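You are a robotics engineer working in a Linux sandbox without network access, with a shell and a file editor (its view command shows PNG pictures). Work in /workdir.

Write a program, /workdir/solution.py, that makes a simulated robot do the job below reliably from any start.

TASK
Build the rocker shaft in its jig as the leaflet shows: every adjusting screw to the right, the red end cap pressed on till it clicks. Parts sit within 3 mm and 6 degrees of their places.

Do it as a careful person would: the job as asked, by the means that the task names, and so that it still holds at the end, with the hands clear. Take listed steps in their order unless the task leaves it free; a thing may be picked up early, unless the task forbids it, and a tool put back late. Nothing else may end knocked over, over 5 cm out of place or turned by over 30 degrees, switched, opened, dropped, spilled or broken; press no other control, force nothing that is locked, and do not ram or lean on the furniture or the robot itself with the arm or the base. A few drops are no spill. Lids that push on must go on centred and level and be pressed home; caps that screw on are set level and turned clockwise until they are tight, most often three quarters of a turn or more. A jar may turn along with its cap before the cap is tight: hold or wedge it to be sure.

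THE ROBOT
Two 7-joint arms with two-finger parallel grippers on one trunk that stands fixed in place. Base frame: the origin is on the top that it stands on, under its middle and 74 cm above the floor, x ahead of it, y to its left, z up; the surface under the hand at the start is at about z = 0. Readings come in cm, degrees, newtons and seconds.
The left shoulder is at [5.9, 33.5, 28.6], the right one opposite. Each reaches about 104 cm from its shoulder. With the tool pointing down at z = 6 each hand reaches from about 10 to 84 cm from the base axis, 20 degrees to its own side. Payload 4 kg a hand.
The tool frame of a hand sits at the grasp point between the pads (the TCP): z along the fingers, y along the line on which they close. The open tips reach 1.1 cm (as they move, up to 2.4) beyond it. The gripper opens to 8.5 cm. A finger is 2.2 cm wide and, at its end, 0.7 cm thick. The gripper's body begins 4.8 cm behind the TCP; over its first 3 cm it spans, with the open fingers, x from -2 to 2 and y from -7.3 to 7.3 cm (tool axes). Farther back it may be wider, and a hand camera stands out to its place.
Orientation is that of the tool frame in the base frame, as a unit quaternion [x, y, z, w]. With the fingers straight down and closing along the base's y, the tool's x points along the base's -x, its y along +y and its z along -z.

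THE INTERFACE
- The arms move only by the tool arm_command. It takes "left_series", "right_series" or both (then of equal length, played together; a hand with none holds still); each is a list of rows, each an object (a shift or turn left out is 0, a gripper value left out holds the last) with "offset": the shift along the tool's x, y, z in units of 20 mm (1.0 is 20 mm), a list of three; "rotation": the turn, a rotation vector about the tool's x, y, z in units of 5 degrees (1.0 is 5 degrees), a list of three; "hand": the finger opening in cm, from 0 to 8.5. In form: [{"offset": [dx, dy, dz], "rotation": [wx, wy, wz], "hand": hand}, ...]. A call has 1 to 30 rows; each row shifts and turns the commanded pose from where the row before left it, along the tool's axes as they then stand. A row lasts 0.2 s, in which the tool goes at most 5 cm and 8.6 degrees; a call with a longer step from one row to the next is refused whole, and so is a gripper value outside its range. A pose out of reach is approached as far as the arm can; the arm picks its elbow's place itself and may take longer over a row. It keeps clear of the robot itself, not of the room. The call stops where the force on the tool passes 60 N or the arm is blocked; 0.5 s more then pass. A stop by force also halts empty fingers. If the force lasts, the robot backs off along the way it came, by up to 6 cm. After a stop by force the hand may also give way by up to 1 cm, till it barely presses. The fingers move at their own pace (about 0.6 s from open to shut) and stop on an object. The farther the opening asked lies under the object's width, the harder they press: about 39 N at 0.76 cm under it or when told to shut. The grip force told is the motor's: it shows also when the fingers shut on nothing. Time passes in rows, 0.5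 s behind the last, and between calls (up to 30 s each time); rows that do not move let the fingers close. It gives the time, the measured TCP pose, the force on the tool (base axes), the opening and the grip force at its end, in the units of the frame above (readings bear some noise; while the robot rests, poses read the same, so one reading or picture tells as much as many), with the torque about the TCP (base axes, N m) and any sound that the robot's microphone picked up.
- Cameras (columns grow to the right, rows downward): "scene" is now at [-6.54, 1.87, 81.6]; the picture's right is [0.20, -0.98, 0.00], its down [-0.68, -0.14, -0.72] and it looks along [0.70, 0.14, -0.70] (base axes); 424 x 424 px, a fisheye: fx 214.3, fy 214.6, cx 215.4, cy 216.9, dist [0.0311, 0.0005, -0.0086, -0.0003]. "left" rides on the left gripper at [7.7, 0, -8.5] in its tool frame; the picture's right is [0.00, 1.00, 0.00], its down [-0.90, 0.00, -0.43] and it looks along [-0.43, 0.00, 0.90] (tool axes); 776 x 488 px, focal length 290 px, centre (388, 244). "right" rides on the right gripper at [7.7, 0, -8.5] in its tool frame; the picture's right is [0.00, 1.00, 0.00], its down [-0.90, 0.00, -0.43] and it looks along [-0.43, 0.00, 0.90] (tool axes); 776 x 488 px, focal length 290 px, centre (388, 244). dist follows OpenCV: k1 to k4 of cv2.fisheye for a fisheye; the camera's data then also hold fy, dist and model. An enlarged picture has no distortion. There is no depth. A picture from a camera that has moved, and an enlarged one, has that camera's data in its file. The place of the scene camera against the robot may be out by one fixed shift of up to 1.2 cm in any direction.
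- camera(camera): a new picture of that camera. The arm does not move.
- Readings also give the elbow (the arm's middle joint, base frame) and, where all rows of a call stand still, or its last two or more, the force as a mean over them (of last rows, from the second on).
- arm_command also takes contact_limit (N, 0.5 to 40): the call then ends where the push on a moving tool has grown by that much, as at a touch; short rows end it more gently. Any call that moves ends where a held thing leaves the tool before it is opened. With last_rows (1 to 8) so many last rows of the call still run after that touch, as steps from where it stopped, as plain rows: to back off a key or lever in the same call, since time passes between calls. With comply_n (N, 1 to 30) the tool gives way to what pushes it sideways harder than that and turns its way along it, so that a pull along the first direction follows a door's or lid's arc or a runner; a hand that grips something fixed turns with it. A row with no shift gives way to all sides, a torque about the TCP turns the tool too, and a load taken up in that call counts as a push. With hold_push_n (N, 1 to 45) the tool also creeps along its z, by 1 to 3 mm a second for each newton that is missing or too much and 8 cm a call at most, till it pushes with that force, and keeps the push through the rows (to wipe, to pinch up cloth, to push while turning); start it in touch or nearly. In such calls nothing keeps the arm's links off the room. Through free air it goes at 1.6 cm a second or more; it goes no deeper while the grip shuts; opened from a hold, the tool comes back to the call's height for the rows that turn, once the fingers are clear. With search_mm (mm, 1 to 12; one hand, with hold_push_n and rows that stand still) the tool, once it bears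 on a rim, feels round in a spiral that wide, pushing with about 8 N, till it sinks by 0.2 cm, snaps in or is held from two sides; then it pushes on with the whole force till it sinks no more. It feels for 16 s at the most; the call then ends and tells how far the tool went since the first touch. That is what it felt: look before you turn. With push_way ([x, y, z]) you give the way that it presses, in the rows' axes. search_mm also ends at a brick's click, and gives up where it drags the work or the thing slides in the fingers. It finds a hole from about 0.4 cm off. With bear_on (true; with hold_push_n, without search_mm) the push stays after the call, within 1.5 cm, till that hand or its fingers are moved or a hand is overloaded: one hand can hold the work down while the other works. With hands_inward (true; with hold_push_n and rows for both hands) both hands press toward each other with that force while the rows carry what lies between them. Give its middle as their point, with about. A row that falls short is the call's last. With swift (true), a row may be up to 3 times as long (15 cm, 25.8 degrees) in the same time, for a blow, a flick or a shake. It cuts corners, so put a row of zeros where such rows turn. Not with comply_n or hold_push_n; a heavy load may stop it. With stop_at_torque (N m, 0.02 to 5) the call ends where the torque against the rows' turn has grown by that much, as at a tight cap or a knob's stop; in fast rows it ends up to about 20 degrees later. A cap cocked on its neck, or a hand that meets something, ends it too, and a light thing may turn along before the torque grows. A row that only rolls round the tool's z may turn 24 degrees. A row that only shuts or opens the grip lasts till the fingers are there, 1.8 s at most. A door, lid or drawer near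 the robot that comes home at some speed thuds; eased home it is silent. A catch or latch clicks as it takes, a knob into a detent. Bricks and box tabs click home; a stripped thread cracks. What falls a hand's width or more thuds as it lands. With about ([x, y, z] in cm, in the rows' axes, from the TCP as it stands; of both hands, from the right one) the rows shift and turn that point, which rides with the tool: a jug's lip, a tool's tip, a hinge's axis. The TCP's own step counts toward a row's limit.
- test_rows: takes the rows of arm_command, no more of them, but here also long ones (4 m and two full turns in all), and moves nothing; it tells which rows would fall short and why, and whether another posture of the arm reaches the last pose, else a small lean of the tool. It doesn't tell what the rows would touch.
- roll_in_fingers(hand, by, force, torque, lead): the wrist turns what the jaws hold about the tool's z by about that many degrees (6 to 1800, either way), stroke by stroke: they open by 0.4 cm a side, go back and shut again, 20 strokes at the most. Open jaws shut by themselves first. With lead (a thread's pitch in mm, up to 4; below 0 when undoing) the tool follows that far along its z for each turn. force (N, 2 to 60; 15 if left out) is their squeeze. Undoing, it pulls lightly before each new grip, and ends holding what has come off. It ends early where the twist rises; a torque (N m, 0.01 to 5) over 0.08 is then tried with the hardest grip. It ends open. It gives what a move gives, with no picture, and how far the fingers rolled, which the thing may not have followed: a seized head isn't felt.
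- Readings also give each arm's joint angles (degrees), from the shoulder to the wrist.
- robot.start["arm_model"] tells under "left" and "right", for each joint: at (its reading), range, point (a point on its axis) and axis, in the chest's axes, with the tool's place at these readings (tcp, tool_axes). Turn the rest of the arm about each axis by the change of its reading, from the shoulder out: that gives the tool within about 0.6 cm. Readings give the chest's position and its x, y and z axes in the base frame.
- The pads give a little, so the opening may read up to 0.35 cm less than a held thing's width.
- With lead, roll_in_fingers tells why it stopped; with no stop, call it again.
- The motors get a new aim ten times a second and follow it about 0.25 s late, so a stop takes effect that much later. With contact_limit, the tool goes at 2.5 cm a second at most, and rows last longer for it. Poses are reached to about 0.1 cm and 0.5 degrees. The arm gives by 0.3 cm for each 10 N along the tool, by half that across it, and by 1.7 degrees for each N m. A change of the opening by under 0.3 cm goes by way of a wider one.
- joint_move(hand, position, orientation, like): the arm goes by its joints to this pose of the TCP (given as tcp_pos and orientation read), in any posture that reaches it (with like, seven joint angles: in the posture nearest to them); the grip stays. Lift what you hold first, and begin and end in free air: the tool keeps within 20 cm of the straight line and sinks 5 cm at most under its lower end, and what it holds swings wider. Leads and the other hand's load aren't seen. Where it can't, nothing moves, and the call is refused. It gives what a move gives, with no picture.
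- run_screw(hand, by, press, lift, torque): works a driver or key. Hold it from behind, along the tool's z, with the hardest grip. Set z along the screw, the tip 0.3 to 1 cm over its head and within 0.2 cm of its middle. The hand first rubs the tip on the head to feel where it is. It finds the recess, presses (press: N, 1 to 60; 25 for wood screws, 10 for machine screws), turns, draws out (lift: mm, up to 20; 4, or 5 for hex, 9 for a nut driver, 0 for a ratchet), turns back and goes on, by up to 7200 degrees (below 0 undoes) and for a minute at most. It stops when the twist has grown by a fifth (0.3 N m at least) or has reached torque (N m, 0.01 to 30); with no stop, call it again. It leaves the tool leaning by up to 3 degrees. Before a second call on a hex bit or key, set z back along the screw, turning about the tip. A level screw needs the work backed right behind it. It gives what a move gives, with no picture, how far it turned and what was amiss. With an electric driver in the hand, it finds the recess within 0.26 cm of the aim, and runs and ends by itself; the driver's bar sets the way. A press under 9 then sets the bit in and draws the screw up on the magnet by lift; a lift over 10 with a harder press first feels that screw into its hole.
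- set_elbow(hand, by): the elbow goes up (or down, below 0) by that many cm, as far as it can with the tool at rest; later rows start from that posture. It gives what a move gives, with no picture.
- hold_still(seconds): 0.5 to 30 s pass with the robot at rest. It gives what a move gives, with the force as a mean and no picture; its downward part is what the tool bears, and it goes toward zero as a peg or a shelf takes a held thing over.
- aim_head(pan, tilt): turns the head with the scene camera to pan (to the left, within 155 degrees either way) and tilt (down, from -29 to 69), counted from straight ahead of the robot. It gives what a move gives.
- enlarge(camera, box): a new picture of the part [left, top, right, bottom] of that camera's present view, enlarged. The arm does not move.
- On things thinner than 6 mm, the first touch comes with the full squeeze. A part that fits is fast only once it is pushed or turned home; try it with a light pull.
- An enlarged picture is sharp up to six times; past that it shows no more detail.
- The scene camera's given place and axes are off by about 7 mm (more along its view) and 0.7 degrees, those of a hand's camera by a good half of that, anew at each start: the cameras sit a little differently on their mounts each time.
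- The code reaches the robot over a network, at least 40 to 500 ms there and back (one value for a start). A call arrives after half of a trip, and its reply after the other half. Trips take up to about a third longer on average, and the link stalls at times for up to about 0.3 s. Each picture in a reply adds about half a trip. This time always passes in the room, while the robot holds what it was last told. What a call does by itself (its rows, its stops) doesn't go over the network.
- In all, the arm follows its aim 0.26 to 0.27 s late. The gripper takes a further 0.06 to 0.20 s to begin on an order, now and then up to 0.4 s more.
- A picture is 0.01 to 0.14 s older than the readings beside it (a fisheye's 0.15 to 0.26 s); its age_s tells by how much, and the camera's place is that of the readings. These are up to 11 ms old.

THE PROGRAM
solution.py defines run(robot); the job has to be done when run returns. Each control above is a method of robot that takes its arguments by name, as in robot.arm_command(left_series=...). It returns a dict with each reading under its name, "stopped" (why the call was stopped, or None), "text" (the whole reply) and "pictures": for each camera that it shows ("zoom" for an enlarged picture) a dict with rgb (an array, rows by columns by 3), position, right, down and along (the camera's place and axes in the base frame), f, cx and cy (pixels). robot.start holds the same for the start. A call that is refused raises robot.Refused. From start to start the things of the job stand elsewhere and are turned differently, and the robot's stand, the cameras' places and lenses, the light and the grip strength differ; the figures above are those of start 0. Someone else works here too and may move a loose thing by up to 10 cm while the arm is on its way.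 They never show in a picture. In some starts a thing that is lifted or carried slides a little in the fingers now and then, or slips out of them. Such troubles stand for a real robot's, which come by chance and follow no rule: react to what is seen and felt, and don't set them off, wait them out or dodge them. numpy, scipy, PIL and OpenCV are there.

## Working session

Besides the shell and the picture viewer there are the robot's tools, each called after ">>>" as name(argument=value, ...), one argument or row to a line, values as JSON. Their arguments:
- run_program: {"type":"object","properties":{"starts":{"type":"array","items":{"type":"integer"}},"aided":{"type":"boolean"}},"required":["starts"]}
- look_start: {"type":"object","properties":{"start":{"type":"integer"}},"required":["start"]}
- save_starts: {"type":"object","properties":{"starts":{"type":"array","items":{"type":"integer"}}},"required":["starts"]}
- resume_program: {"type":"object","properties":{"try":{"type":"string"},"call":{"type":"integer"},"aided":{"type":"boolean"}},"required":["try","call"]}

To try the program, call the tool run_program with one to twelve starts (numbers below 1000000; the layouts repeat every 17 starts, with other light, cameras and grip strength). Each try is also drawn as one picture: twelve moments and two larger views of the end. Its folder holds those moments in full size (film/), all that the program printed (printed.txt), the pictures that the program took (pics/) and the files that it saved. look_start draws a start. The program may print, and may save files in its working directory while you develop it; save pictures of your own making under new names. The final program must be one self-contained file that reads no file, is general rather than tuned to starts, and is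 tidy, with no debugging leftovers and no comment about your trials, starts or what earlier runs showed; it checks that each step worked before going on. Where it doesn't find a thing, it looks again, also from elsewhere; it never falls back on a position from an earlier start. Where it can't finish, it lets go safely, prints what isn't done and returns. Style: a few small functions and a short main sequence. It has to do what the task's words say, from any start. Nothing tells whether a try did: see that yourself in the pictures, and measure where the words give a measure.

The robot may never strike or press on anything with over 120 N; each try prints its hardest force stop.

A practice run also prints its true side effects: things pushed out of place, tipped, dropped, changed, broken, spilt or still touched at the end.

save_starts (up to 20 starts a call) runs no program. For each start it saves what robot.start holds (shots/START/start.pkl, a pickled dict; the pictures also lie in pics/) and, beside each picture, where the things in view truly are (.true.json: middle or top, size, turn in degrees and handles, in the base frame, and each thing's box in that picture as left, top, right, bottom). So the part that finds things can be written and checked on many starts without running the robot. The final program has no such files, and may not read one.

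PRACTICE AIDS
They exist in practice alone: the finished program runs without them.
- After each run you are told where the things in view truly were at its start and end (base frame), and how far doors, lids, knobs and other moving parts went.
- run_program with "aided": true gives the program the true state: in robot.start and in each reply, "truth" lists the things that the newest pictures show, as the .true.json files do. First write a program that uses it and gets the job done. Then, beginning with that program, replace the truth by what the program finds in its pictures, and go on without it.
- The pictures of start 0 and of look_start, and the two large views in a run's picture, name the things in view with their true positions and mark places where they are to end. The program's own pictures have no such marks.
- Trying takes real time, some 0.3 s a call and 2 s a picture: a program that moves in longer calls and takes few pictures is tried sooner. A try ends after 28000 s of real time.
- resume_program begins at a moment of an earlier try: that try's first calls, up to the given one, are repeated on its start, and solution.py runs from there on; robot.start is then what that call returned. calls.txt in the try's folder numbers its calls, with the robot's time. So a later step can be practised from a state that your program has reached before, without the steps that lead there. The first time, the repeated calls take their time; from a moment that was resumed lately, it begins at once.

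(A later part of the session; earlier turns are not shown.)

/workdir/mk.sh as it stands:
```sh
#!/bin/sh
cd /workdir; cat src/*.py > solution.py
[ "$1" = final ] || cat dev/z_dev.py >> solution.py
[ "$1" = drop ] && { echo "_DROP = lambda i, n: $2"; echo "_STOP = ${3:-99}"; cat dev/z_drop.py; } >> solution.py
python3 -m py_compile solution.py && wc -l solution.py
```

```bash
cd /workdir && cat src/g_job.py
```

```text
# ---------------------------------------------------------------- the steps for one part

SHAFT_TOP = 18.7
FEELING = [(0, 0)] * 2 + [radius * turn(z=angle)[:2, 0] for radius in (0.15, 0.3) for angle in (0, 180, 60, 240, 120, 300)]


def seat(jig, index):
    """The pose in which the part with this number in the order belongs."""
    if index == 0:
        return jig @ shift(z=10.1)
    kind, below = ORDER[index], sum(kind.height for kind in ORDER[1:index])
    return jig @ shift(z=4.3 + below + kind.height / 2 + (0.1 if kind is CAP else 0))


def jig_goals(cell, arm, kind):
    pose = seat(arm.jig, len(cell.built))
    bottom = lowest(kind.solid, pose)
    heights = SHAFT_TOP + 1.2 - bottom, max(0.0, 16.3 - bottom) + 0.3 * (kind is WASHER), max(0.6, 17.4 - bottom)
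    heights = (3.7, 0.0, 1.2) if kind is SHAFT else heights
    yaws = range(0, 360, 30) if kind.round else [0]
    flips = [0, 180] if kind.reversible else [0]
    return [Goal(pose @ turn(z=yaw) @ turn(y=flip), *heights, shun=arm.jig[:3, 1] * (kind is SHAFT)) for yaw in yaws for flip in flips]


def ways_to_lie(thing):
    """For each side on which the thing can lie: how far from upright that is, and the rotation vector that turns it there."""
    rests = [*thing.kind.rests, *(rest @ turn(y=180) for rest in thing.kind.rests if thing.kind.reversible)]
    return [(min(lean(rest), 180 - lean(rest)) if thing.kind.reversible else lean(rest), tipping(rest[2, :3], thing.pose[2, :3])) for rest in rests]


def righted(thing):
    """The thing turned onto a side that is nearer to upright, or so far that it falls onto it."""
    return [thing.pose @ turn(*way - short * unit(way)) for tilt, way in ways_to_lie(thing) if tilt < max(10, lean(thing.pose) - 45)
            for short in ((0, 14) if 45 < tilt < 135 else (0, 15, 30)) if short <= norm(way) < 125]


def bench_goals(cell, thing, lies, stage):
    """Free places on the bench where the thing can be laid down in one of these ways, at any heading."""
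    solid, obstacles = thing.kind.solid, cell.obstacles(cell.arms[0], thing) + [cell.arms[0].chain.column]
    spots = apply(cell.jig, box(range(-28, 29, 4), range(-16, 13, 4), (0,)))
    room = clearance(np.array([shift(*spot) for spot in spots]), np.array([[0, 0, 0.5]]), obstacles, 12)
    costs = (12 - room) / 4 + norm(spots - cell.jig[:3, 3], axis=1) / 20 + norm(spots - thing.place, axis=1) / 50
    costs[(room < 6) | (spots[:, 0] < 18)] = np.inf
    lies = [turn(z=yaw) @ shift(*-lie[:2, 3], 0.1 - lowest(solid, lie)) @ lie for lie in lies for yaw in range(0, 360, 45)]
    goals = [Goal(shift(*spots[i]) @ lie, 3.4, 0.9, 3.4, costs[i], stage) for i in np.argsort(costs)[:12:3] if costs[i] < np.inf for lie in lies]
    return [goal for goal in goals if clearance(goal.pose[None], skin(solid), obstacles) > 1]


def handier_goals(cell, thing):
    """Places on the bench from which the thing, lying on the same side as now, could be righted or built in."""
    way = min(ways_to_lie(thing), key=lambda found: norm(found[1]))[1]
    later, goals = copy(cell), bench_goals(cell, thing, [thing.pose @ turn(*way)], 2)
    later.update(thing)
    goals = [goals[i] for i in cell.rng.permutation(len(goals))]
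    return list(islice((goal for goal in goals if choose_job(later, Thing(thing.kind, goal.pose), stages=(0, 1))), 5))


def choose_job(cell, thing, earlier=None, stages=(0, 1, 2)):
    """The best job that builds the thing in, else one that lays it down better. After an earlier one, only jobs like it."""
    arms = [earlier.arm] if earlier else sorted(cell.arms, key=lambda arm: norm(arm.pose[:3, 3] - thing.place))
    for stage in [earlier.goal.stage] if earlier else stages:
        goals = stage and (bench_goals(cell, thing, righted(thing), 1) if stage == 1 else handier_goals(cell, thing))
        for cramped in False, True:
            ways, jobs = grasps(thing, [*thing.kind.grips, *(thing.kind.handles if stage else ())], cramped), []
            for arm in arms:
                choices = [replace(grasp, cost=grasp.cost + 3 * failures) for grasp in ways
                           if (failures := cell.failed(arm, grasp.tool)) < 2 and (not earlier or alike(earlier.grasp.tool, grasp.tool))]
                obstacles = cell.obstacles(arm, thing)
                takes = within_reach(arm, choices, obstacles, from_here=bool(earlier))
                job = plan_job(arm, takes, goals if stage else jig_goals(cell, arm, thing.kind), obstacles)
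                jobs += [job] if job else []
                if job and job.cost < 2:
                    break
            if jobs:
                return min(jobs, key=lambda job: job.cost)


def propped_shafts(cell, shaft, view):
    """The likeliest poses of a shaft that doesn't lie flat. The head has told in which plane it lies; a hand's view tells where in it."""
    screens, ray = cell.bodies(shaft), unit(shaft.place - cell.plan.view.pose[:3, 3])
    normal = unit(np.cross(ray, shaft.pose[:3, 2])) @ shaft.pose[:3, :3]
    poses = [shift(*ray * depth) @ shaft.pose @ turn(*normal * tilt) for depth in np.arange(-5, 5, 0.5) for tilt in range(-40, 41, 4)]
    poses = [pose for pose in poses if -0.5 < lowest(SHAFT.solid, pose) < 3.5 and Thing(SHAFT, pose).borne(screens)]
    poses.sort(key=lambda pose: -agreement([view], SHAFT.solid, pose, screens, 0.12)[0])
    return [Thing.fitted(SHAFT, pose @ shift(z=slide) @ turn(y=flip), [view, cell.plan.view], screens, (0.3, 0.3, 0.3, 6, 6, 0))
            for pose in poses[:3] for flip in (0, 180) for slide in (-1, 0, 1)]


def examine(cell, arm, thing):
    """Takes a close look at a thing: the view, and the thing as it lies."""
    kind, screens = thing.kind, cell.bodies(thing)
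    view = arm.look(thing.points, 7)
    plan = Plan([view], thing.place[:2] - 18, thing.place[:2] + 18)
    holder = cell.fixtures.get(SHAFT_HOLDER.name)
    if kind is SHAFT and holder and norm(thing.place - (holder.pose @ IN_HOLDER)[:3, 3]) < 1.5:
        holder = Thing.fitted(SHAFT_HOLDER, plan.match(*holder.body, 3)[1], [view], [thing.body])
        cell.fixtures[SHAFT_HOLDER.name] = holder
        found = [Thing.fitted(SHAFT, holder.pose @ IN_HOLDER, [view], cell.bodies(thing))]
    else:
        found = plan.find(kind, screens, spots=[plan.pixel(thing.middle)])
        as_seen = Thing.fitted(kind, thing.pose, [view], screens)
        others = [(0.7, as_seen)]
        if kind is SHAFT:
            others += [(0.85, shaft) for shaft in propped_shafts(cell, thing, view)]
        elif surest([*found, as_seen]).clarity < 0.5:
            rise = view.pose[:3, 3] - surest([*found, as_seen]).place
            others += [(0.75, Thing.fitted(kind, shift(*rise / rise[2] * height) @ other.pose, [view], screens, (0.4, 0.4, 0.4, 12, 12, 12)))
                       for other in [*found, as_seen] for height in (0, 1, 3)]
        found += [other.weighed(likely, screens) for likely, other in others]
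    best = surest(found)
    if not best or best.clarity < 0.38:
        cell.phantoms.append(thing)
        raise Setback(f"the {kind.name} is no longer where it was seen")
    cell.update(thing, best)
    return view, best


def point_at(cell, thing, leans=LEANS):
    """Brings a hand with shut fingers to look at a thing. Returns the arm and the pose with the tips just over the thing."""
    points = apply(thing.pose, skin(thing.kind.solid))
    top = points[norm((points - thing.place)[:, :2], axis=1) < 1.5, 2].max()
    ways = [Grasp(thing, shift(*thing.place[:2], top + 0.9) @ pointing_down(yaw, tilt) @ shift(z=-tip_reach(0)), np.eye(4), 0, 0, abs(tilt) / 10)
            for yaw in range(0, 360, 30) for tilt in leans]
    options = [(cost + arm.off(posture) / 20, arm, way.tool, posture)
               for arm in cell.arms for way, posture, cost in within_reach(arm, ways, cell.obstacles(arm, thing))]
    if not options:
        raise Setback(f"the {thing.kind.name} lies out of reach")
    _, arm, tool, posture = min(options, key=lambda option: option[0])
    arm.grip(0)
    cell.send(arm, posture)
    return arm, tool


def slide_free(cell, thing):
    """Looks at a part that the fingers can't get around. If that is so, puts their tips on it and draws it toward free room."""
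    arm, tool = point_at(cell, thing)
    _, seen = examine(cell, arm, thing)
    if norm(seen.points - thing.points, axis=1).max() > 0.7 and choose_job(cell, seen):
        return seen
    tool, obstacles = shift(*seen.place - thing.place) @ tool, [*cell.obstacles(arm, seen), arm.chain.column]
    paths = np.array([[shift(*k * turn(z=yaw)[:2, 0]) for k in range(1, 7)] for yaw in range(0, 360, 10)])
    room = np.array([np.minimum(clearance(path @ shift(z=0.2) @ seen.pose, skin(seen.kind.solid), obstacles, 4),
                                clearance(path @ tool, skin(gripper(0)), obstacles, 4)) for path in paths])
    astray = norm(seen.place + paths[:, -1, :3, 3] - cell.jig[:3, 3], axis=1)
    step = paths[np.argmax(3 * np.minimum(room.min(1), 0.5) + room[:, -1] - astray / 5), -1]
    arm.go(tool, pace=2)
    arm.move(arm.shifted(z=-2), pace=0.2, contact_limit=4)
    arm.move(step @ arm.pose, pace=0.4, hold_push_n=5, push_way=(-arm.pose[2, :3]).tolist())
    arm.go(arm.shifted(z=2), arm.shifted(z=2) @ LOOK_BACK, pace=2)
    raise Setback(f"the {thing.kind.name} had to be drawn into free room")


def approach(cell, thing):
    """Brings a hand over the thing, with a job that fits what the hand sees from there and that the arm can do."""
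    for _ in range(4):
        job = choose_job(cell, thing)
        if not job:
            thing = slide_free(cell, thing)
            continue
        cell.failures.append((job.arm, job.grasp.tool))
        job.arm.grip(job.grasp.opening)
        cell.send(job.arm, job.posture)
        view, thing = examine(cell, job.arm, thing)
        cell.failures.pop()
        job = choose_job(cell, thing, job)
        if job:
            if job.arm.can_follow([job.grasp.tool @ LOOK_BACK, job.grasp.tool, *job.way]):
                return job, view
            cell.failures.append((job.arm, job.grasp.tool))
    raise Setback(f"no arm gets at the {thing.kind.name}")


def take(cell, arm, grasp, view, firmly=True):
    """Looks once more from close by, closes the fingers on the thing and checks the grip."""
    thing = grasp.thing
    if abs(arm.width - grasp.opening) > 0.3:
        arm.grip(grasp.opening)
    arm.go(grasp.tool @ LOOK_BACK, grasp.tool @ shift(z=-3.5), pace=2.5)
    close = arm.look(thing.points, 2)
    seen = Thing.fitted(thing.kind, thing.pose, [view, close], cell.bodies(thing))
    if Thing.judged(thing.kind, seen.pose, [close], cell.bodies(thing)).clarity < 0.33:
        raise Setback(f"the {thing.kind.name} has moved")
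    tool = shift(*seen.place - thing.place) @ grasp.tool
    arm.settle(tool @ shift(z=-2.6), within=0.1)
    arm.move(arm.shifted(*(tool - arm.pose)[:3, 3]), pace=0.4, contact_limit=6)
    if apart(arm.pose, tool)[0] > 0.35:
        cell.failures.append((arm, tool))
        raise Setback(f"the fingers met something at the {thing.kind.name}")
    arm.grip(0 if firmly else grasp.width)
    if abs(arm.width - grasp.width) > 0.5:
        cell.failures.append((arm, tool))
        raise Setback(f"the fingers didn't get hold of the {thing.kind.name}")
    cell.update(thing)


def check_held(arm, grasp):
    if arm.width < grasp.width - 0.7:
        raise Setback(f"the {grasp.thing.kind.name} slipped out")


def measure_hold(cell, arm, grasp, expected):
    """The part's pose in the tool's frame, as the cameras show it. It may have slid down or tipped between the pads."""
    check_held(arm, grasp)
    thing = Thing(grasp.thing.kind, arm.pose @ expected)
    kind, screens = thing.kind, cell.bodies()
    views = [arm.look(thing.points, 1.5), cell.head_view(thing.place)] if kind is SHAFT else [arm.look(thing.points, 1.5)]
    pads = arm.pose @ shift(z=tip_reach(grasp.width) - 0.7)

    def fitted(pose, slide=0.3, tip=8):
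        return Thing.fitted(kind, pose, views, screens, (0.3, 0.05, slide, 1.5, tip, 0 if kind.round else 4), inv(pose) @ pads)

    firm, loose = fitted(thing.pose, 0.04, 0.7), fitted(thing.pose)
    best = loose if loose.clarity > firm.clarity + 0.015 else firm
    for aside in 0, 0.5, -0.5:
        if best.clarity < 0.5:
            tilts = np.linspace(-30, 30, 2 * int(kind.length + 2) + 1)
            poses = [pads @ shift(aside) @ turn(y=tilt) @ inv(pads) @ shift(z=-drop) @ thing.pose
                     for drop in np.arange(-0.4, min(kind.height / 2 + 0.5, 5.5), 0.4) for tilt in tilts]
            poses.sort(key=lambda pose: -agreement(views, kind.solid, pose, screens, 0.12)[0])
            best = max([best, *map(fitted, poses[:4])], key=lambda found: found.clarity)
    return inv(arm.pose) @ best.pose if best.clarity > 0.35 else expected


def least_height(cell, arm, grasp, home, start):
    """How far above its home pose the hand has to stay, coming down from start cm above it."""
    heights = np.arange(0, start + 0.1, 0.1)
    room = clearance(np.array([shift(z=height) @ home for height in heights]), skin(gripper(round(grasp.width + 0.5, 1))),
                     [*cell.obstacles(arm, grasp.thing), BENCH])
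    return heights[room < 0.1].max(initial=-0.2) + 0.1


def lower(cell, job):
    """Leads the held part down to its goal as far as the hand has room, feeling around if it meets a rim."""
    arm, grasp, goal = job.arm, job.grasp, job.goal
    kind, hold = grasp.thing.kind, grasp.hold
    for aside in FEELING:
        hold = measure_hold(cell, arm, grasp, hold)
        home = shift(*aside) @ goal.pose @ inv(hold)
        stop = least_height(cell, arm, grasp, home, goal.entry)
        if stop > goal.least + 0.6 or lean(home) < 120:
            break
        foot = apply(hold @ inv(goal.pose), [*goal.pose[:2, 3], lowest(kind.solid, goal.pose)])
        arm.settle(shift(z=goal.entry - 0.9) @ home, foot)
        touched = arm.move(arm.shifted(z=-1), pace=0.12, contact_limit=5 if kind is SHAFT else 9)["stopped"]
        if not touched:
            arm.move(arm.shifted(z=home[2, 3] + stop - arm.pose[2, 3]), pace=0.4, contact_limit=12)
        check_held(arm, grasp)
        if arm.pose[2, 3] - home[2, 3] < max(stop + 0.3, goal.caught):
            return
        arm.go(arm.shifted(z=home[2, 3] + goal.entry - arm.pose[2, 3]), pace=0.7)
    cell.failures.append((arm, grasp.tool))
    raise Setback(f"the {kind.name} wouldn't go on")


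def let_go(arm, height):
    """Opens the fingers a little, lets the part settle and draws the hand straight up to this height."""
    arm.command([{"hand": float(min(8.5, arm.width + 0.55))}, {}, {}, {}])
    arm.move(arm.shifted(z=max(1, height - arm.pose[2, 3])), pace=2.5)


def carry(cell, job):
    """Brings the held part to its goal and lets it go there; if that fails, puts it back where it lay."""
    arm = job.arm
    cell.pending = Thing(job.grasp.thing.kind, job.goal.pose) if job.goal.final else None
    try:
        arm.go(arm.shifted(z=min(3, job.way[0][2, 3] - arm.pose[2, 3])), pace=1)
        arm.go(*job.way, pace=3)
        lower(cell, job)
    except Exception:
        check_held(arm, job.grasp)
        passed = np.argmin([apart(arm.pose, pose)[0] for pose in job.way])
        arm.go(*job.way[max(passed - 1, 0)::-1], pace=3)
        arm.move(job.grasp.tool, pace=0.5, contact_limit=6)
        raise
    let_go(arm, job.way[-1][2, 3] + 4)


def put_on(cell, kind):
    """Brings a part of this kind into the jig, laying it down on the way if it needs a new grip. Returns the arm."""
    for _ in range(5):
        things = [thing for thing in cell.loose if thing.kind is kind] or cell.search(kind)
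        job, view = approach(cell, min(things, key=lambda thing: norm(thing.place - cell.jig[:3, 3])))
        take(cell, job.arm, job.grasp, view)
        carry(cell, job)
        if job.goal.final:
            return job.arm
        cell.park()
        cell.survey()
    raise Setback(f"the {kind.name} can't be laid handily")


# ---------------------------------------------------------------- checking and correcting

def on_shaft(cell, index, views):
    """The part with this number where these views show it, at its seat or above it; or None."""
    kind, pose = ORDER[index], seat(cell.jig, index)
    screens = [cell.fixtures["jig"].body] + [thing.body for k, thing in enumerate(cell.built) if k != index]
    top = 2 if kind is SHAFT else 0.1 if index < len(cell.built) - 1 else SHAFT_TOP + 0.3 - lowest(kind.solid, pose)
    poses = [shift(z=height) @ pose for height in np.arange(0, top, 0.15)]
    poses += [pose @ turn(z=yaw) for yaw in range(-60, 61, 4) if kind.swivels]
    best = surest(Thing.judged(kind, other, views, screens) for other in poses)
    part = Thing.fitted(kind, best.pose, views, screens, (0.04, 0.04, 0.15, 0.5, 0.5, 0 if kind.round else 4))
    return part if part.clarity > (0.52 if kind.round else 0.42) else None


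def sits(cell, index, part):
    miss = inv(seat(cell.jig, index)) @ part.pose
    turned = part.kind.swivels and abs(heading(miss[:3, 0])) > 3.5
    loose = part.kind is CAP and not any(arm.heard_click for arm in cell.arms)
    return miss[2, 3] < 0.45 and not turned and not loose


def set_right(cell, index, part):
    """Takes a part that is on the shaft but turned or too high, and leads it toward its place. Returns the arm."""
    pose, options = seat(cell.jig, index), []
    height = max(0.0, part.place[2] - pose[2, 3])
    only_turned = part.kind.swivels and height < 0.45
    cell.pending = part
    for arm in cell.arms:
        ways = grasps(part, part.kind.handles if only_turned else part.kind.grips)
        for grasp, posture, cost in within_reach(arm, ways, cell.obstacles(arm, part)):
            stop = least_height(cell, arm, grasp, pose @ inv(grasp.hold), height)
            options += [(cost + stop + 3 * cell.failed(arm, grasp.tool), arm, grasp, posture, stop)] if stop <= height else []
    if not options:
        raise Setback(f"no arm gets at the {part.kind.name} on the shaft")
    _, arm, grasp, posture, stop = min(options, key=lambda option: option[0])
    arm.grip(grasp.opening)
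    cell.send(arm, posture)
    take(cell, arm, grasp, arm.look(part.points, 7), firmly=not only_turned)
    held = (on_shaft(cell, index, cell.jig_views(arm)) or part).pose
    way = [between(held, shift(z=max(stop, 0)) @ pose, share) @ inv(held) @ arm.pose for share in (0.25, 0.5, 0.75, 1)]
    arm.move(*way, pace=0.2, contact_limit=12)
    arm.grip(grasp.opening)
    arm.go(arm.pose @ LOOK_BACK, pace=2.5)
    return arm


def press_home(cell, index, cap):
    """Presses on the middle of the cap with the shut fingertips, to make it click. Returns the arm."""
    cell.pending = cap
    arm, tool = point_at(cell, cap, leans=(0,))
    arm.settle(tool, within=0.1)
    arm.move(arm.shifted(z=-3), pace=0.15, contact_limit=28)
    arm.go(tool, tool @ LOOK_BACK, pace=2.5)
    return arm


def build_in(cell):
    """Brings the next part to its place in the jig and makes sure that it sits there."""
    index = len(cell.built)
    kind = ORDER[index]
    if cell.pending:
        views = cell.jig_views()
        if index and agreement(views, *cell.built[0].body, cell.bodies(cell.built[0]))[0] < 0.3:
            raise Failure("the shaft has come out of the jig")
        cell.pending = on_shaft(cell, index, views)
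    part = cell.pending or on_shaft(cell, index, cell.jig_views(put_on(cell, kind)))
    if part and not sits(cell, index, part):
        correct = press_home if kind is CAP else set_right
        part = on_shaft(cell, index, cell.jig_views(correct(cell, index, part)))
    if not part or not sits(cell, index, part):
        raise Setback(f"the {kind.name} doesn't sit in its place")
    cell.built.append(part)
    cell.pending = None


def check_rockers(cell):
    """Looks whether a rocker has been turned since it was built in, and if so turns it back."""
    views = cell.jig_views()
    for index, kind in enumerate(ORDER):
        part = kind.swivels and on_shaft(cell, index, views)
        if part and not sits(cell, index, part):
            cell.built[index] = part
            set_right(cell, index, part)
            raise Setback(f"the {kind.name} had turned")


# ---------------------------------------------------------------- the job

def free_hands(cell):
    for arm in cell.arms:
        if arm.off(arm.parking) > 1.5:
            let_go(arm, 26)
    cell.park()


def insist(cell, step, tries):
    """Does a step. After a setback it frees the hands, looks over the bench and begins the step anew."""
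    trouble = None
    for _ in range(tries):
        try:
            if trouble:
                free_hands(cell)
                cell.survey()
            return step(cell)
        except Failure:
            raise
        except Exception as setback:
            trouble = setback
            print(f"Setback: {setback}.")
    raise Failure(trouble)


def run(robot):
    cell = Cell(robot)
    try:
        insist(cell, Cell.get_ready, 4)
        for _ in ORDER:
            insist(cell, build_in, 12)
        insist(cell, check_rockers, 5)
        print("The rocker shaft is built.")
    except Failure as failure:
        print(f"Not done: {failure}. Not built in: {', '.join(kind.name for kind in ORDER[len(cell.built):]) or 'nothing'}.")
    with suppress(Failure):
        insist(cell, free_hands, 3)
```

```bash
cd /workdir && cat dev/z_dev.py dev/z_drop.py dev/lg.sh dev/ex.py dev/f1.py dev/f2.py dev/rp.py dev/pic.py; ls dev; ls runs | tail -30
```

```text
# ================================================================ development logging
import sys as _sys, pickle as _pickle, time as _time, traceback as _tb
np.set_printoptions(precision=2, suppress=True, linewidth=200)
_NAMES = {'rocker shaft': SHAFT, 'thrust washer': WASHER, 'inlet rocker': INLET, 'exhaust rocker': EXHAUST, 'rocker pedestal': PEDESTAL,
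          'spacer tube': SPACER, 'end cap': CAP}
_S = {'n': 0, 't': 0.0, 'truth': [], 'log': []}


def _d(p):
    return np.r_[p[:3, 3], heading(p[:3, 0]), lean(p)]


def _say(*a):
    _print(f"[{_S['n']} {_S['t']:.0f}s]", *a, file=_S.get('out'), flush=True)


import builtins as _b
_print = _b.print


def print(*a, flush=False, end="\n"):
    if _S.get('out'):
        _say('>>>', *a)
        if _sys.exc_info()[0] not in (None, Setback, Failure):
            _say('TRACE', _tb.format_exc()[-900:])
    _print(*[str(x)[-130:] if _S.get("out") else x for x in a], flush=True, end=end)


def _true(kind, place):
    c = [x for x in _S['truth'] if _NAMES.get(x['name']) is kind]
    if c:
        x = min(c, key=lambda x: norm(np.subtract(x['centre'], place)))
        return f"TRUE {x['centre']} {x['yaw']} {x['tilt']}"
    return ''


def _strip(r):
    return {**r, 'pictures': {k: {a: b for a, b in p.items() if a != 'rgb'} for k, p in r.get('pictures', {}).items()}}


class _Rec:
    def __init__(self, robot):
        self._r, self.start, self.Refused = robot, robot.start, robot.Refused
        _S['log'].append(('start', {}, _strip(robot.start)))

    def __getattr__(self, name):
        def call(**kw):
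            _S['n'] += 1
            try:
                r = getattr(self._r, name)(**kw)
            except self.Refused as e:
                _S['log'].append((name, kw, str(e)))
                _say('REFUSED', name, str(e)[:150])
                raise
            _S['log'].append((name, kw, _strip(r)))
            _S['t'] = r.get('time_s', _S['t'])
            if r.get('truth'):
                _S['truth'] = r['truth']['things'] if isinstance(r['truth'], dict) else r['truth']
            heard = [l for l in r['text'].split('\n') if 'heard' in l]
            if r.get('stopped') or heard:
                _say(name, 'STOP', str(r.get('stopped'))[:110], heard or '')
            return r
        return call


def _wrap(name, show, owner=None):
    f = getattr(owner, name) if owner else globals()[name]

    def g(*a, **k):
        t = _time.process_time()
        r = f(*a, **k)
        s = show(r, *a, **k)
        if s:
            _say(name, s, f"({_time.process_time() - t:.1f})")
        return r
    setattr(owner, name, g) if owner else globals().__setitem__(name, g)


def _th(t):
    return f"{t.kind.name} {_d(t.pose)} c{t.clarity:.2f} {_true(t.kind, t.middle)}" if t else 'None'


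def _job(j):
    if not j:
        return 'None'
    g = j.grasp
    P = j.goal.pose @ inv(g.hold)
    return (f"{j.arm.side[0]} cost {j.cost:.1f} lean {180 - lean(g.tool):.0f}>{180 - lean(P):.0f} w{g.width} z{j.way[1][2, 3]:.0f} "
            f"q{j.posture.round().astype(int)}" + ('' if j.goal.final else f' SETDOWN{j.goal.stage} to {_d(j.goal.pose).round()}'))


def _hold(r, cell, arm, grasp, *a):
    e = inv(grasp.hold) @ r
    return f"w{arm.width} d{(r - grasp.hold)[:3, 3]} rot{spin(r @ inv(grasp.hold))} part {_d(arm.pose @ r)} {_true(grasp.thing.kind, (arm.pose @ r)[:3, 3])}"


_wrap('choose_job', lambda r, *a, **k: _job(r))
_wrap('examine', lambda r, *a: _th(r[1]))
_wrap('measure_hold', _hold)
_wrap('slide_free', lambda r, c, t: _th(t))
_wrap('press_home', lambda r, c, i, p: f'{r.side} click {r.heard_click}')
_wrap('set_right', lambda r, c, i, p: f"{r.side}")
_wrap('agreement', lambda r, v, s, *a: f"shaft {r[0]:.2f} {r[1]:.1f}" if _sys._getframe(2).f_code.co_name == 'build_in' else '')
_judged = Thing.fitted.__func__
Thing.fitted = classmethod(lambda cls, *a, **k: _S.__setitem__('fit', _judged(cls, *a, **k)) or _S['fit'])
_wrap('on_shaft', lambda ok, c, i, v: (r := _S['fit']) and f"{'YES' if ok else 'NO'} {_th(r)} dz {(r.pose - seat(c.jig, i))[2, 3]:.2f} dyaw {heading((inv(c.jig) @ r.pose)[:3, 0]):.1f} each {[round(float(agreement([x], *r.body, [c.fixtures['jig'].body] + [t.body for t in c.built[:i]])[0]), 2) for x in v]}")
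_wrap('take', lambda r, cell, arm, *a, **k: f"w{arm.width}")
_wrap('lower', lambda r, cell, job: f"tcp {job.arm.pose[:3, 3]}")
_wrap('calibrate', lambda r, c, arm: f"{arm.side} jig {_d(arm.jig)} mount {arm.mount[:3, 3]} {spin(arm.mount)}", Cell)
_wrap('survey', lambda r, c: f"{list(c.fixtures)} " + ' '.join(f"{t.kind.name[:3]}{t.place.round().astype(int)}{'' if lean(t.pose) < 5 else '/%d' % lean(t.pose)}" for t in c.loose), Cell)
_run = run


def run(robot):
    if type(robot).__name__ != 'Replay':
        _S['out'] = open('dev.txt', 'w')
    try:
        _run(_Rec(robot))
    except Exception:
        print(_tb.format_exc())
    finally:
        _say('END')
        if type(robot).__name__ != 'Replay':
            _pickle.dump(_S['log'], open('log.pkl', 'wb'))


# ================================================================ practice only: lets parts fall on purpose to exercise the recovery
_drop_rng = np.random.default_rng()
_plain_go = Arm.go
_drops = {}


def _go(arm, *poses, pace=4.0):
    f = _sys._getframe(1)
    if f.f_code.co_name == 'carry' and len(poses) == 6:
        i = len(f.f_locals['cell'].built)
        if _drop_rng.random() < _DROP(i, _drops.get(i, 0)):
            _drops[i] = _drops.get(i, 0) + 1
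            rows = arm.rows(poses, pace)[:30]
            k = int(len(rows) * _drop_rng.random() ** 0.6)
            rows[k]['hand'] = float(min(8.5, arm.width + 1.0))
            arm.command(rows[:k + 2])
            arm.grip(0)
            _say('DROPPED at', arm.pose[:3, 3], k, len(rows))
            raise Setback('dropped')
    return _plain_go(arm, *poses, pace=pace)


Arm.go = _go
_plain_build_in = build_in


def build_in(cell):
    if len(cell.built) >= _STOP:
        raise Failure('enough')
    return _plain_build_in(cell)
#!/bin/sh
# lg.sh RUN [from] [width]: the log without stage-2 look-ahead noise
awk -v from=${2:-41} '{n=substr($1,2)+0} n>=from && /^\[/' /workdir/runs/$1/dev.txt | grep -v "TRACE\|agreement\|on_shaft NO" | awk '{k=$1 $3} {if (k==p && $3=="choose_job") {l=$0} else {if (l) print l; l=$0}; p=k} END {print l}' | sed "s/\['jig.*holder'\]//; s/  */ /g; s/ ([0-9.]*)$//; s/stopped in row/row/; s/the force on the tool changed.*/touch/" | cut -c1-${3:-150}
"""ex.py [RUN ...]: replays each survey after a drop/set-down and the examine that followed; compares with truth"""
from f2 import *
import re
def events(d):
    """(survey end call, examine call, kind name) from dev.txt"""
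    out=[]; n=None; built=0; first=[]
    for l in open(glob.glob(f'/workdir/runs/{d}*')[0]+'/dev.txt'):
        m=re.match(r'\[(\d+) \d+s\] (\S+) (.*)',l)
        if not m: continue
        i=int(m[1])
        if m[2]=='survey': n=i; first.append(i)
        if m[2]=='on_shaft' and m[3].startswith('YES') : pass
        if len(first)>2 and (m[2]=='examine' or 'no longer' in m[3]): out.append((n,i))
    return first[1],out
def truth_at(L,i,kind,place):
    for j in range(i,0,-1):
        if not isinstance(L[j][2],str):
            c=[x for x in L[j][2].get('truth') or [] if NAMES.get(x['name']) is kind]
            if c: return min(c,key=lambda x:norm(place-x['centre']))
def err(t,x): return f"e{(t.middle-x['centre']).round(1)} lean {lean(t.pose):.0f}/{x['tilt']} c{t.clarity:.2f} ev{t.evidence:.1f}"
if __name__=='__main__':
  for d in sys.argv[1:]:
    n0,ev=events(d); L=Replay(d).log; last=None
    for n,i in ev:
        if n!=last:
            c=at(d,n0,n); t0=time.process_time()
            for j in range(n):
                for a in c.arms:
                    if not isinstance(L[j][2],str) and 'left_tcp_pos' in L[j][2]: a.read(L[j][2])
            with contextlib.redirect_stdout(io.StringIO()): c.survey()
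            sh=[t for t in c.loose if t.kind is SHAFT]; last=n
            print(d,n,'head',err(sh[0],truth_at(L,n,SHAFT,sh[0].place)) if sh else None,f'{time.process_time()-t0:.0f}s')
        if sh:
            v=hand_view(d,i,c); a=c.arms[0]; a.look=lambda *k:v; t0=time.process_time()
            try:
                with contextlib.redirect_stdout(io.StringIO()): _,b=examine(c,a,sh[0])
                c.update(b,sh[0]); print('    ',i,err(b,truth_at(L,i,SHAFT,b.place)),f'{time.process_time()-t0:.0f}s')
            except Setback as e: print('    ',i,e); c.phantoms=[]
"""dump the cell at every survey of a run"""
from rp import *
import io,contextlib,copy as cp
def surveys(d,stop=10**9):
    got=[]; old=Cell.survey
    def sv(s):
        old(s); c=cp.copy(s); c.fixtures=dict(s.fixtures); c.loose=list(s.loose); c.built=list(s.built); got.append((S['n'],c,S['truth']))
    Cell.survey=sv
    with contextlib.redirect_stdout(io.StringIO()): go(d,stop)
    Cell.survey=old
    return got
def tiles(d,n):
    r=Replay(d); return [View.of(r.reply(i)['pictures']['zoom']) for i in range(n-5,n+1)]
if __name__=='__main__':
    ims=[]
    for d,n in ('023_start70',76),('023_start74',62):
        for v in tiles(d,n)[1::3]: ims.append(v.rgb[...,::-1].astype(np.uint8))
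    r=Replay('023_start70'); ims+=[r.reply(i)['pictures']['zoom']['rgb'][...,::-1] for i in (53,54)]
    mont(ims,3,480)
from f1 import *
def hand_view(d,i,c):
    r=Replay(d); rep=r.reply(i); side=r.log[i][1]['camera']; a=[a for a in c.arms if a.side==side][0]
    j=i
    while f'{side}_tcp_pos' not in r.log[j][2]: j-=1
    a.read(r.log[j][2]); return View.of(rep['pictures']['zoom'],[(gripper(round(a.width,1),whole=False),a.pose)]).on(a.mount)
def show(fs): return [(desc(t.pose)[:3].round(1).tolist(),round(heading(t.pose[:3,2])),round(lean(t.pose)),round(float(t.clarity),2),round(float(t.evidence),1)) for t in sorted(fs,key=lambda t:-t.evidence)[:3]]
def at(d,n0,n):
    """the cell after the survey that ends at call n"""
    c=surveys(d,n0)[-1][1]; c.first_plan=c.plan; c.robot._r.i=n-6; c.robot._r.stop=10**9; return c
if __name__=='__main__':
  ims=[]
  for d,n0,n in ('023_start70',40,76),('023_start74',39,62):
    c=at(d,n0,n); t0=time.time(); c.survey(); print(d,time.time()-t0,[(x['centre'],x['tilt']) for x in S['truth'] if x['name']=='rocker shaft'])
    sh=[t for t in c.loose if t.kind is SHAFT]; print(' head',show(sh)); ims.append(np.clip(c.plan.since(c.first_plan).features[...,[1,2,0]]*128+128,0,255).astype(np.uint8))
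    L=Replay(d).log
    for i in [i for i in range(n+1,min(len(L),100)) if L[i][0]=='enlarge' and L[i][1]['camera']!='scene'][:2]:
        v=hand_view(d,i,c); t0=time.time(); f=fallen_shaft(c,sh[0],v)
        print(' ',i,v.pose[:3,3].round(),show(f),round(time.time()-t0)); ims.append(draw(v,[t.body for t in [surest(f)] if t]))
  mont(ims,3,450)
"""replay: from rp import *; go('runs/013_start0', stop=call)"""
import t as T
exec(compile(open('/workdir/dev/z_dev.py').read(),'z_dev','exec'),T.__dict__)
from t import *
S=_S=T._S; NAMES=T._NAMES
from PIL import Image
class Done(BaseException): pass
class Replay:
    replay=True
    class Refused(Exception): pass
    def __init__(s,d,stop=10**9):
        s.d=glob.glob(f'/workdir/runs/{d}*')[0]; s.log=pickle.load(open(s.d+'/log.pkl','rb')); s.i=0; s.stop=stop; s.files={k:sorted(glob.glob(f'{s.d}/pics/*_{k}.png')) for k in ('zoom','scene','left','right')}; s.start=s.reply(0)
    def reply(s,i):
        r=s.log[i][2]
        if isinstance(r,str): raise s.Refused(r)
        return {**r,'pictures':{k:{**p,'rgb':np.array(Image.open(s.files[k][sum(k in x[2]['pictures'] for x in s.log[:i] if not isinstance(x[2],str))]).convert('RGB'))} for k,p in r['pictures'].items()}}
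    def __getattr__(s,name):
        def call(**kw):
            s.i+=1
            if s.i>s.stop or s.i>=len(s.log): raise Done()
            if s.log[s.i][0]!=name: print('DIVERGED',s.i,name,s.log[s.i][0]); raise Done()
            return s.reply(s.i)
        return call
def go(d,stop=10**9):
    _S.update(n=0,log=[])
    try: run(Replay(d,stop))
    except Done: pass
"""pic.py RUN cols width call call ... : the pictures of these calls"""
import sys,glob,pickle,cv2
from mont import mont
d=glob.glob(f'/workdir/runs/{sys.argv[1]}')[0]; L=pickle.load(open(d+'/log.pkl','rb'))
files={k:sorted(glob.glob(f'{d}/pics/*_{k}.png')) for k in ('zoom','scene','left','right')}
ims=[];lab=[]
for a in sys.argv[4:]:
    i=int(a.rstrip('slrz')); ks=[k for k in L[i][2]['pictures'] if a[-1].isdigit() or k[0]==a[-1]]
    k=ks[-1]; ims.append(cv2.imread(files[k][sum(k in x[2]['pictures'] for x in L[:i] if not isinstance(x[2],str))])); lab.append(a)
mont(ims,int(sys.argv[2]),int(sys.argv[3]),labels=lab)
aim.py
ba.py
c0left.pkl
c1.py
c2.py
cal0.pkl
cal1.pkl
calls.py
dims.py
e1.py
e2.py
e3.py
e4.py
e5.py
e6.py
ex.py
f1.py
f2.py
g1.py
g2.py
g3.py
g4.py
g5.py
grab.py
k1.py
lf.py
lf2.py
lg.sh
mont.py
p1.py
p2.py
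p3.py
pic.py
r1.py
r2.py
r3.py
rp.py
s1.py
sub.py
t.py
t1.py
t10.py
t11.py
t12.py
t13.py
t14.py
t15.py
t16.py
t2.py
t3.py
t4.py
t5.py
t6.py
t7.py
t8.py
t9.py
v1.py
v2.py
v3.py
v4.py
v5.py
v6.py
vis.py
x1.py
x2.py
x3.py
x4.py
x5.py
x6.py
x7.py
xkin.py
xlib.py
z_dev.py
z_drop.py
021_start64
021_start65
021_start66
021_start67
022_start67
022_start72
022_start73
023_start69
023_start70
023_start74
023_start84
024_start70
024_start74
024_start84
025_start85
025_start86
025_start87
025_start88
025_start89
025_start90
026_start86
026_start89
026_start91
026_start92
026_start93
026_start94
027_start101
027_start95
027_start96
027_start97
```

```bash
cd /workdir && cp -r src src_028 && ./mk.sh final
```

```text
1608 solution.py
```

>>> run_program(
  starts=[102,103,104,105],
)

```text
start 102: the program ran to its end; ended at 587 s after 320 calls; force stops 0; side effects: none; picture: runs/028_start102/film.png
truly, at the start (base frame, cm): rocker shaft middle [49.6, 12.0, 9.1], turned -109.0 degrees; thrust washer middle [36.8, -16.6, 1.8], turned -107.0 degrees; inlet rocker middle [20.8, 23.2, 0.8], turned -66.0 degrees; rocker pedestal middle [34.6, 28.9, 1.0], turned -77.0 degrees; exhaust rocker middle [23.4, -17.8, 0.8], turned -171.0 degrees; spacer tube middle [51.6, 20.9, 1.1], turned -46.0 degrees; inlet rocker middle [38.6, 19.3, 0.8], turned -9.0 degrees; rocker pedestal middle [15.1, 2.5, 1.0], turned -104.0 degrees; exhaust rocker middle [12.3, -22.7, 0.8], turned -101.0 degrees; thrust washer middle [35.2, -22.0, 1.8], turned -107.0 degrees; end cap middle [30.1, -8.9, 0.7], turned -116.0 degrees; shaft holder middle [49.6, 12.0, 1.5], turned -109.0 degrees; leaflet middle [55.4, -19.6, 13.3], turned -89.0 degrees; washer holder middle [36.0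, -19.3, 1.1], turned -107.0 degrees
truly, at the end (base frame, cm): rocker shaft middle [31.0, 4.0, 10.1], turned -120.0 degrees; thrust washer middle [31.0, 4.0, 4.5], turned -102.0 degrees; inlet rocker middle [30.9, 4.5, 12.9], turned -90.0 degrees; rocker pedestal middle [31.8, 4.0, 14.7], turned -90.0 degrees; exhaust rocker middle [30.9, 4.2, 9.1], turned -89.0 degrees; spacer tube middle [31.0, 4.0, 11.0], turned -46.0 degrees; inlet rocker middle [30.9, 4.5, 5.5], turned -88.0 degrees; rocker pedestal middle [31.8, 4.0, 7.3], turned -90.0 degrees; exhaust rocker middle [31.0, 4.3, 16.5], turned -90.0 degrees; thrust washer middle [31.0, 4.0, 17.5], turned -106.0 degrees; end cap middle [31.0, 4.0, 18.5], turned -119.0 degrees
The rocker shaft is built.

start 103: the program ran to its end; ended at 691 s after 315 calls; force stops 0; side effects: none; picture: runs/028_start103/film.png
truly, at the start (base frame, cm): rocker shaft middle [43.7, 11.2, 9.1], turned -85.0 degrees; thrust washer middle [41.2, -24.9, 1.8], turned -77.0 degrees; inlet rocker middle [17.5, 27.5, 0.8], turned 70.0 degrees; rocker pedestal middle [31.5, 32.3, 1.0], turned -161.0 degrees; exhaust rocker middle [21.9, -27.1, 0.8], turned 83.0 degrees; spacer tube middle [19.2, -4.8, 1.1], turned -69.0 degrees; inlet rocker middle [31.9, 15.4, 0.8], turned 140.0 degrees; rocker pedestal middle [34.3, -34.6, 1.0], turned -84.0 degrees; exhaust rocker middle [22.9, -36.5, 0.8], turned 43.0 degrees; thrust washer middle [42.4, -30.4, 1.8], turned -77.0 degrees; end cap middle [45.0, -13.2, 0.7], turned -107.0 degrees; leaflet middle [61.7, -26.7, 13.3], turned -99.0 degrees; washer holder middle [41.8, -27.6, 1.1], turned -77.0 degrees; shaft holder middle [43.7, 11.2, 1.5], turned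 -85.0 degrees
truly, at the end (base frame, cm): rocker shaft middle [31.0, -6.0, 10.1], turned -87.0 degrees; thrust washer middle [31.0, -6.0, 4.5], turned -85.0 degrees; inlet rocker middle [30.9, -5.5, 12.9], turned -91.0 degrees; rocker pedestal middle [31.8, -6.0, 14.7], turned -90.0 degrees; exhaust rocker middle [30.9, -5.7, 9.1], turned -90.0 degrees; spacer tube middle [31.0, -6.0, 11.0], turned -56.0 degrees; inlet rocker middle [30.9, -5.5, 5.5], turned -90.0 degrees; rocker pedestal middle [31.8, -6.0, 7.3], turned -90.0 degrees; exhaust rocker middle [30.9, -5.7, 16.5], turned -90.0 degrees; thrust washer middle [31.0, -6.0, 17.5], turned -78.0 degrees; end cap middle [31.0, -6.0, 18.5], turned -110.0 degrees
The rocker shaft is built.

start 104: the program ran to its end; ended at 776 s after 392 calls; force stops 0; side effects: none; picture: runs/028_start104/film.png
truly, at the start (base frame, cm): rocker shaft middle [40.5, 16.7, 9.1], turned -105.0 degrees; thrust washer middle [38.2, -10.3, 1.8], turned -61.0 degrees; inlet rocker middle [37.7, 39.7, 0.8], turned -175.0 degrees; rocker pedestal middle [53.1, 20.3, 1.0], turned 28.0 degrees; exhaust rocker middle [3.2, -10.2, 0.8], turned -150.0 degrees; spacer tube middle [29.9, -8.6, 1.1], turned 60.0 degrees; inlet rocker middle [34.9, 27.6, 0.8], turned -168.0 degrees; rocker pedestal middle [40.0, -22.7, 1.0], turned 118.0 degrees; exhaust rocker middle [11.2, -18.7, 0.8], turned -23.0 degrees; thrust washer middle [40.9, -15.2, 1.8], turned -61.0 degrees; end cap middle [29.4, -14.8, 0.7], turned 165.0 degrees; washer holder middle [39.6, -12.8, 1.1], turned -61.0 degrees; leaflet middle [61.7, -28.3, 13.3], turned -100.0 degrees; shaft holder middle [40.5, 16.7, 1.5], turned -105.0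 degrees; blue bench bin middle [69.0, 51.0, 3.8], turned -87.0 degrees
truly, at the end (base frame, cm): rocker shaft middle [31.0, 4.0, 10.1], turned -120.0 degrees; inlet rocker middle [30.9, 4.5, 12.9], turned -90.0 degrees; rocker pedestal middle [31.8, 4.0, 7.3], turned -90.0 degrees; exhaust rocker middle [30.9, 4.3, 16.5], turned -90.0 degrees; inlet rocker middle [30.9, 4.5, 5.5], turned -91.0 degrees; rocker pedestal middle [31.8, 4.0, 14.7], turned -90.0 degrees; exhaust rocker middle [30.9, 4.3, 9.1], turned -90.0 degrees; thrust washer middle [31.0, 4.0, 17.5], turned -61.0 degrees; end cap middle [31.0, 4.0, 18.5], turned 166.0 degrees
Setback: the inlet rocker slipped out.
Setback: the inlet rocker has moved.
Setback: the inlet rocker slipped out.
The rocker shaft is built.

start 105: the program ran to its end; ended at 627 s after 374 calls; force stops 0; side effects: none; picture: runs/028_start105/film.png
truly, at the start (base frame, cm): rocker shaft middle [43.8, 22.2, 9.1], turned -79.0 degrees; thrust washer middle [35.0, -7.6, 1.8], turned -94.0 degrees; inlet rocker middle [28.0, 24.4, 0.8], turned -163.0 degrees; rocker pedestal middle [14.4, 7.0, 1.0], turned 155.0 degrees; exhaust rocker middle [11.7, -1.4, 0.8], turned 33.0 degrees; inlet rocker middle [17.5, 27.8, 0.8], turned -6.0 degrees; rocker pedestal middle [16.3, -23.4, 1.0], turned -95.0 degrees; exhaust rocker middle [3.3, -14.0, 0.8], turned -117.0 degrees; thrust washer middle [34.5, -13.2, 1.8], turned -94.0 degrees; end cap middle [28.5, -7.7, 0.7], turned -14.0 degrees; leaflet middle [51.6, -15.9, 13.3], turned -85.0 degrees; washer holder middle [34.7, -10.4, 1.1], turned -94.0 degrees; shaft holder middle [43.8, 22.2, 1.5], turned -79.0 degrees; blue bench bin middle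 [64.0, 56.0, 3.8], turned -87.0 degrees
truly, at the end (base frame, cm): rocker shaft middle [26.0, 9.0, 10.1], turned -90.0 degrees; inlet rocker middle [25.9, 9.5, 5.5], turned -90.0 degrees; rocker pedestal middle [26.8, 9.0, 7.3], turned -90.0 degrees; exhaust rocker middle [25.9, 9.3, 16.5], turned -90.0 degrees; inlet rocker middle [25.9, 9.5, 12.9], turned -90.0 degrees; rocker pedestal middle [26.8, 9.0, 14.7], turned -90.0 degrees; exhaust rocker middle [25.9, 9.3, 9.1], turned -90.0 degrees; thrust washer middle [26.0, 9.0, 17.5], turned -93.0 degrees; end cap middle [26.0, 9.0, 18.5], turned -13.0 degrees
The rocker shaft is built.
```

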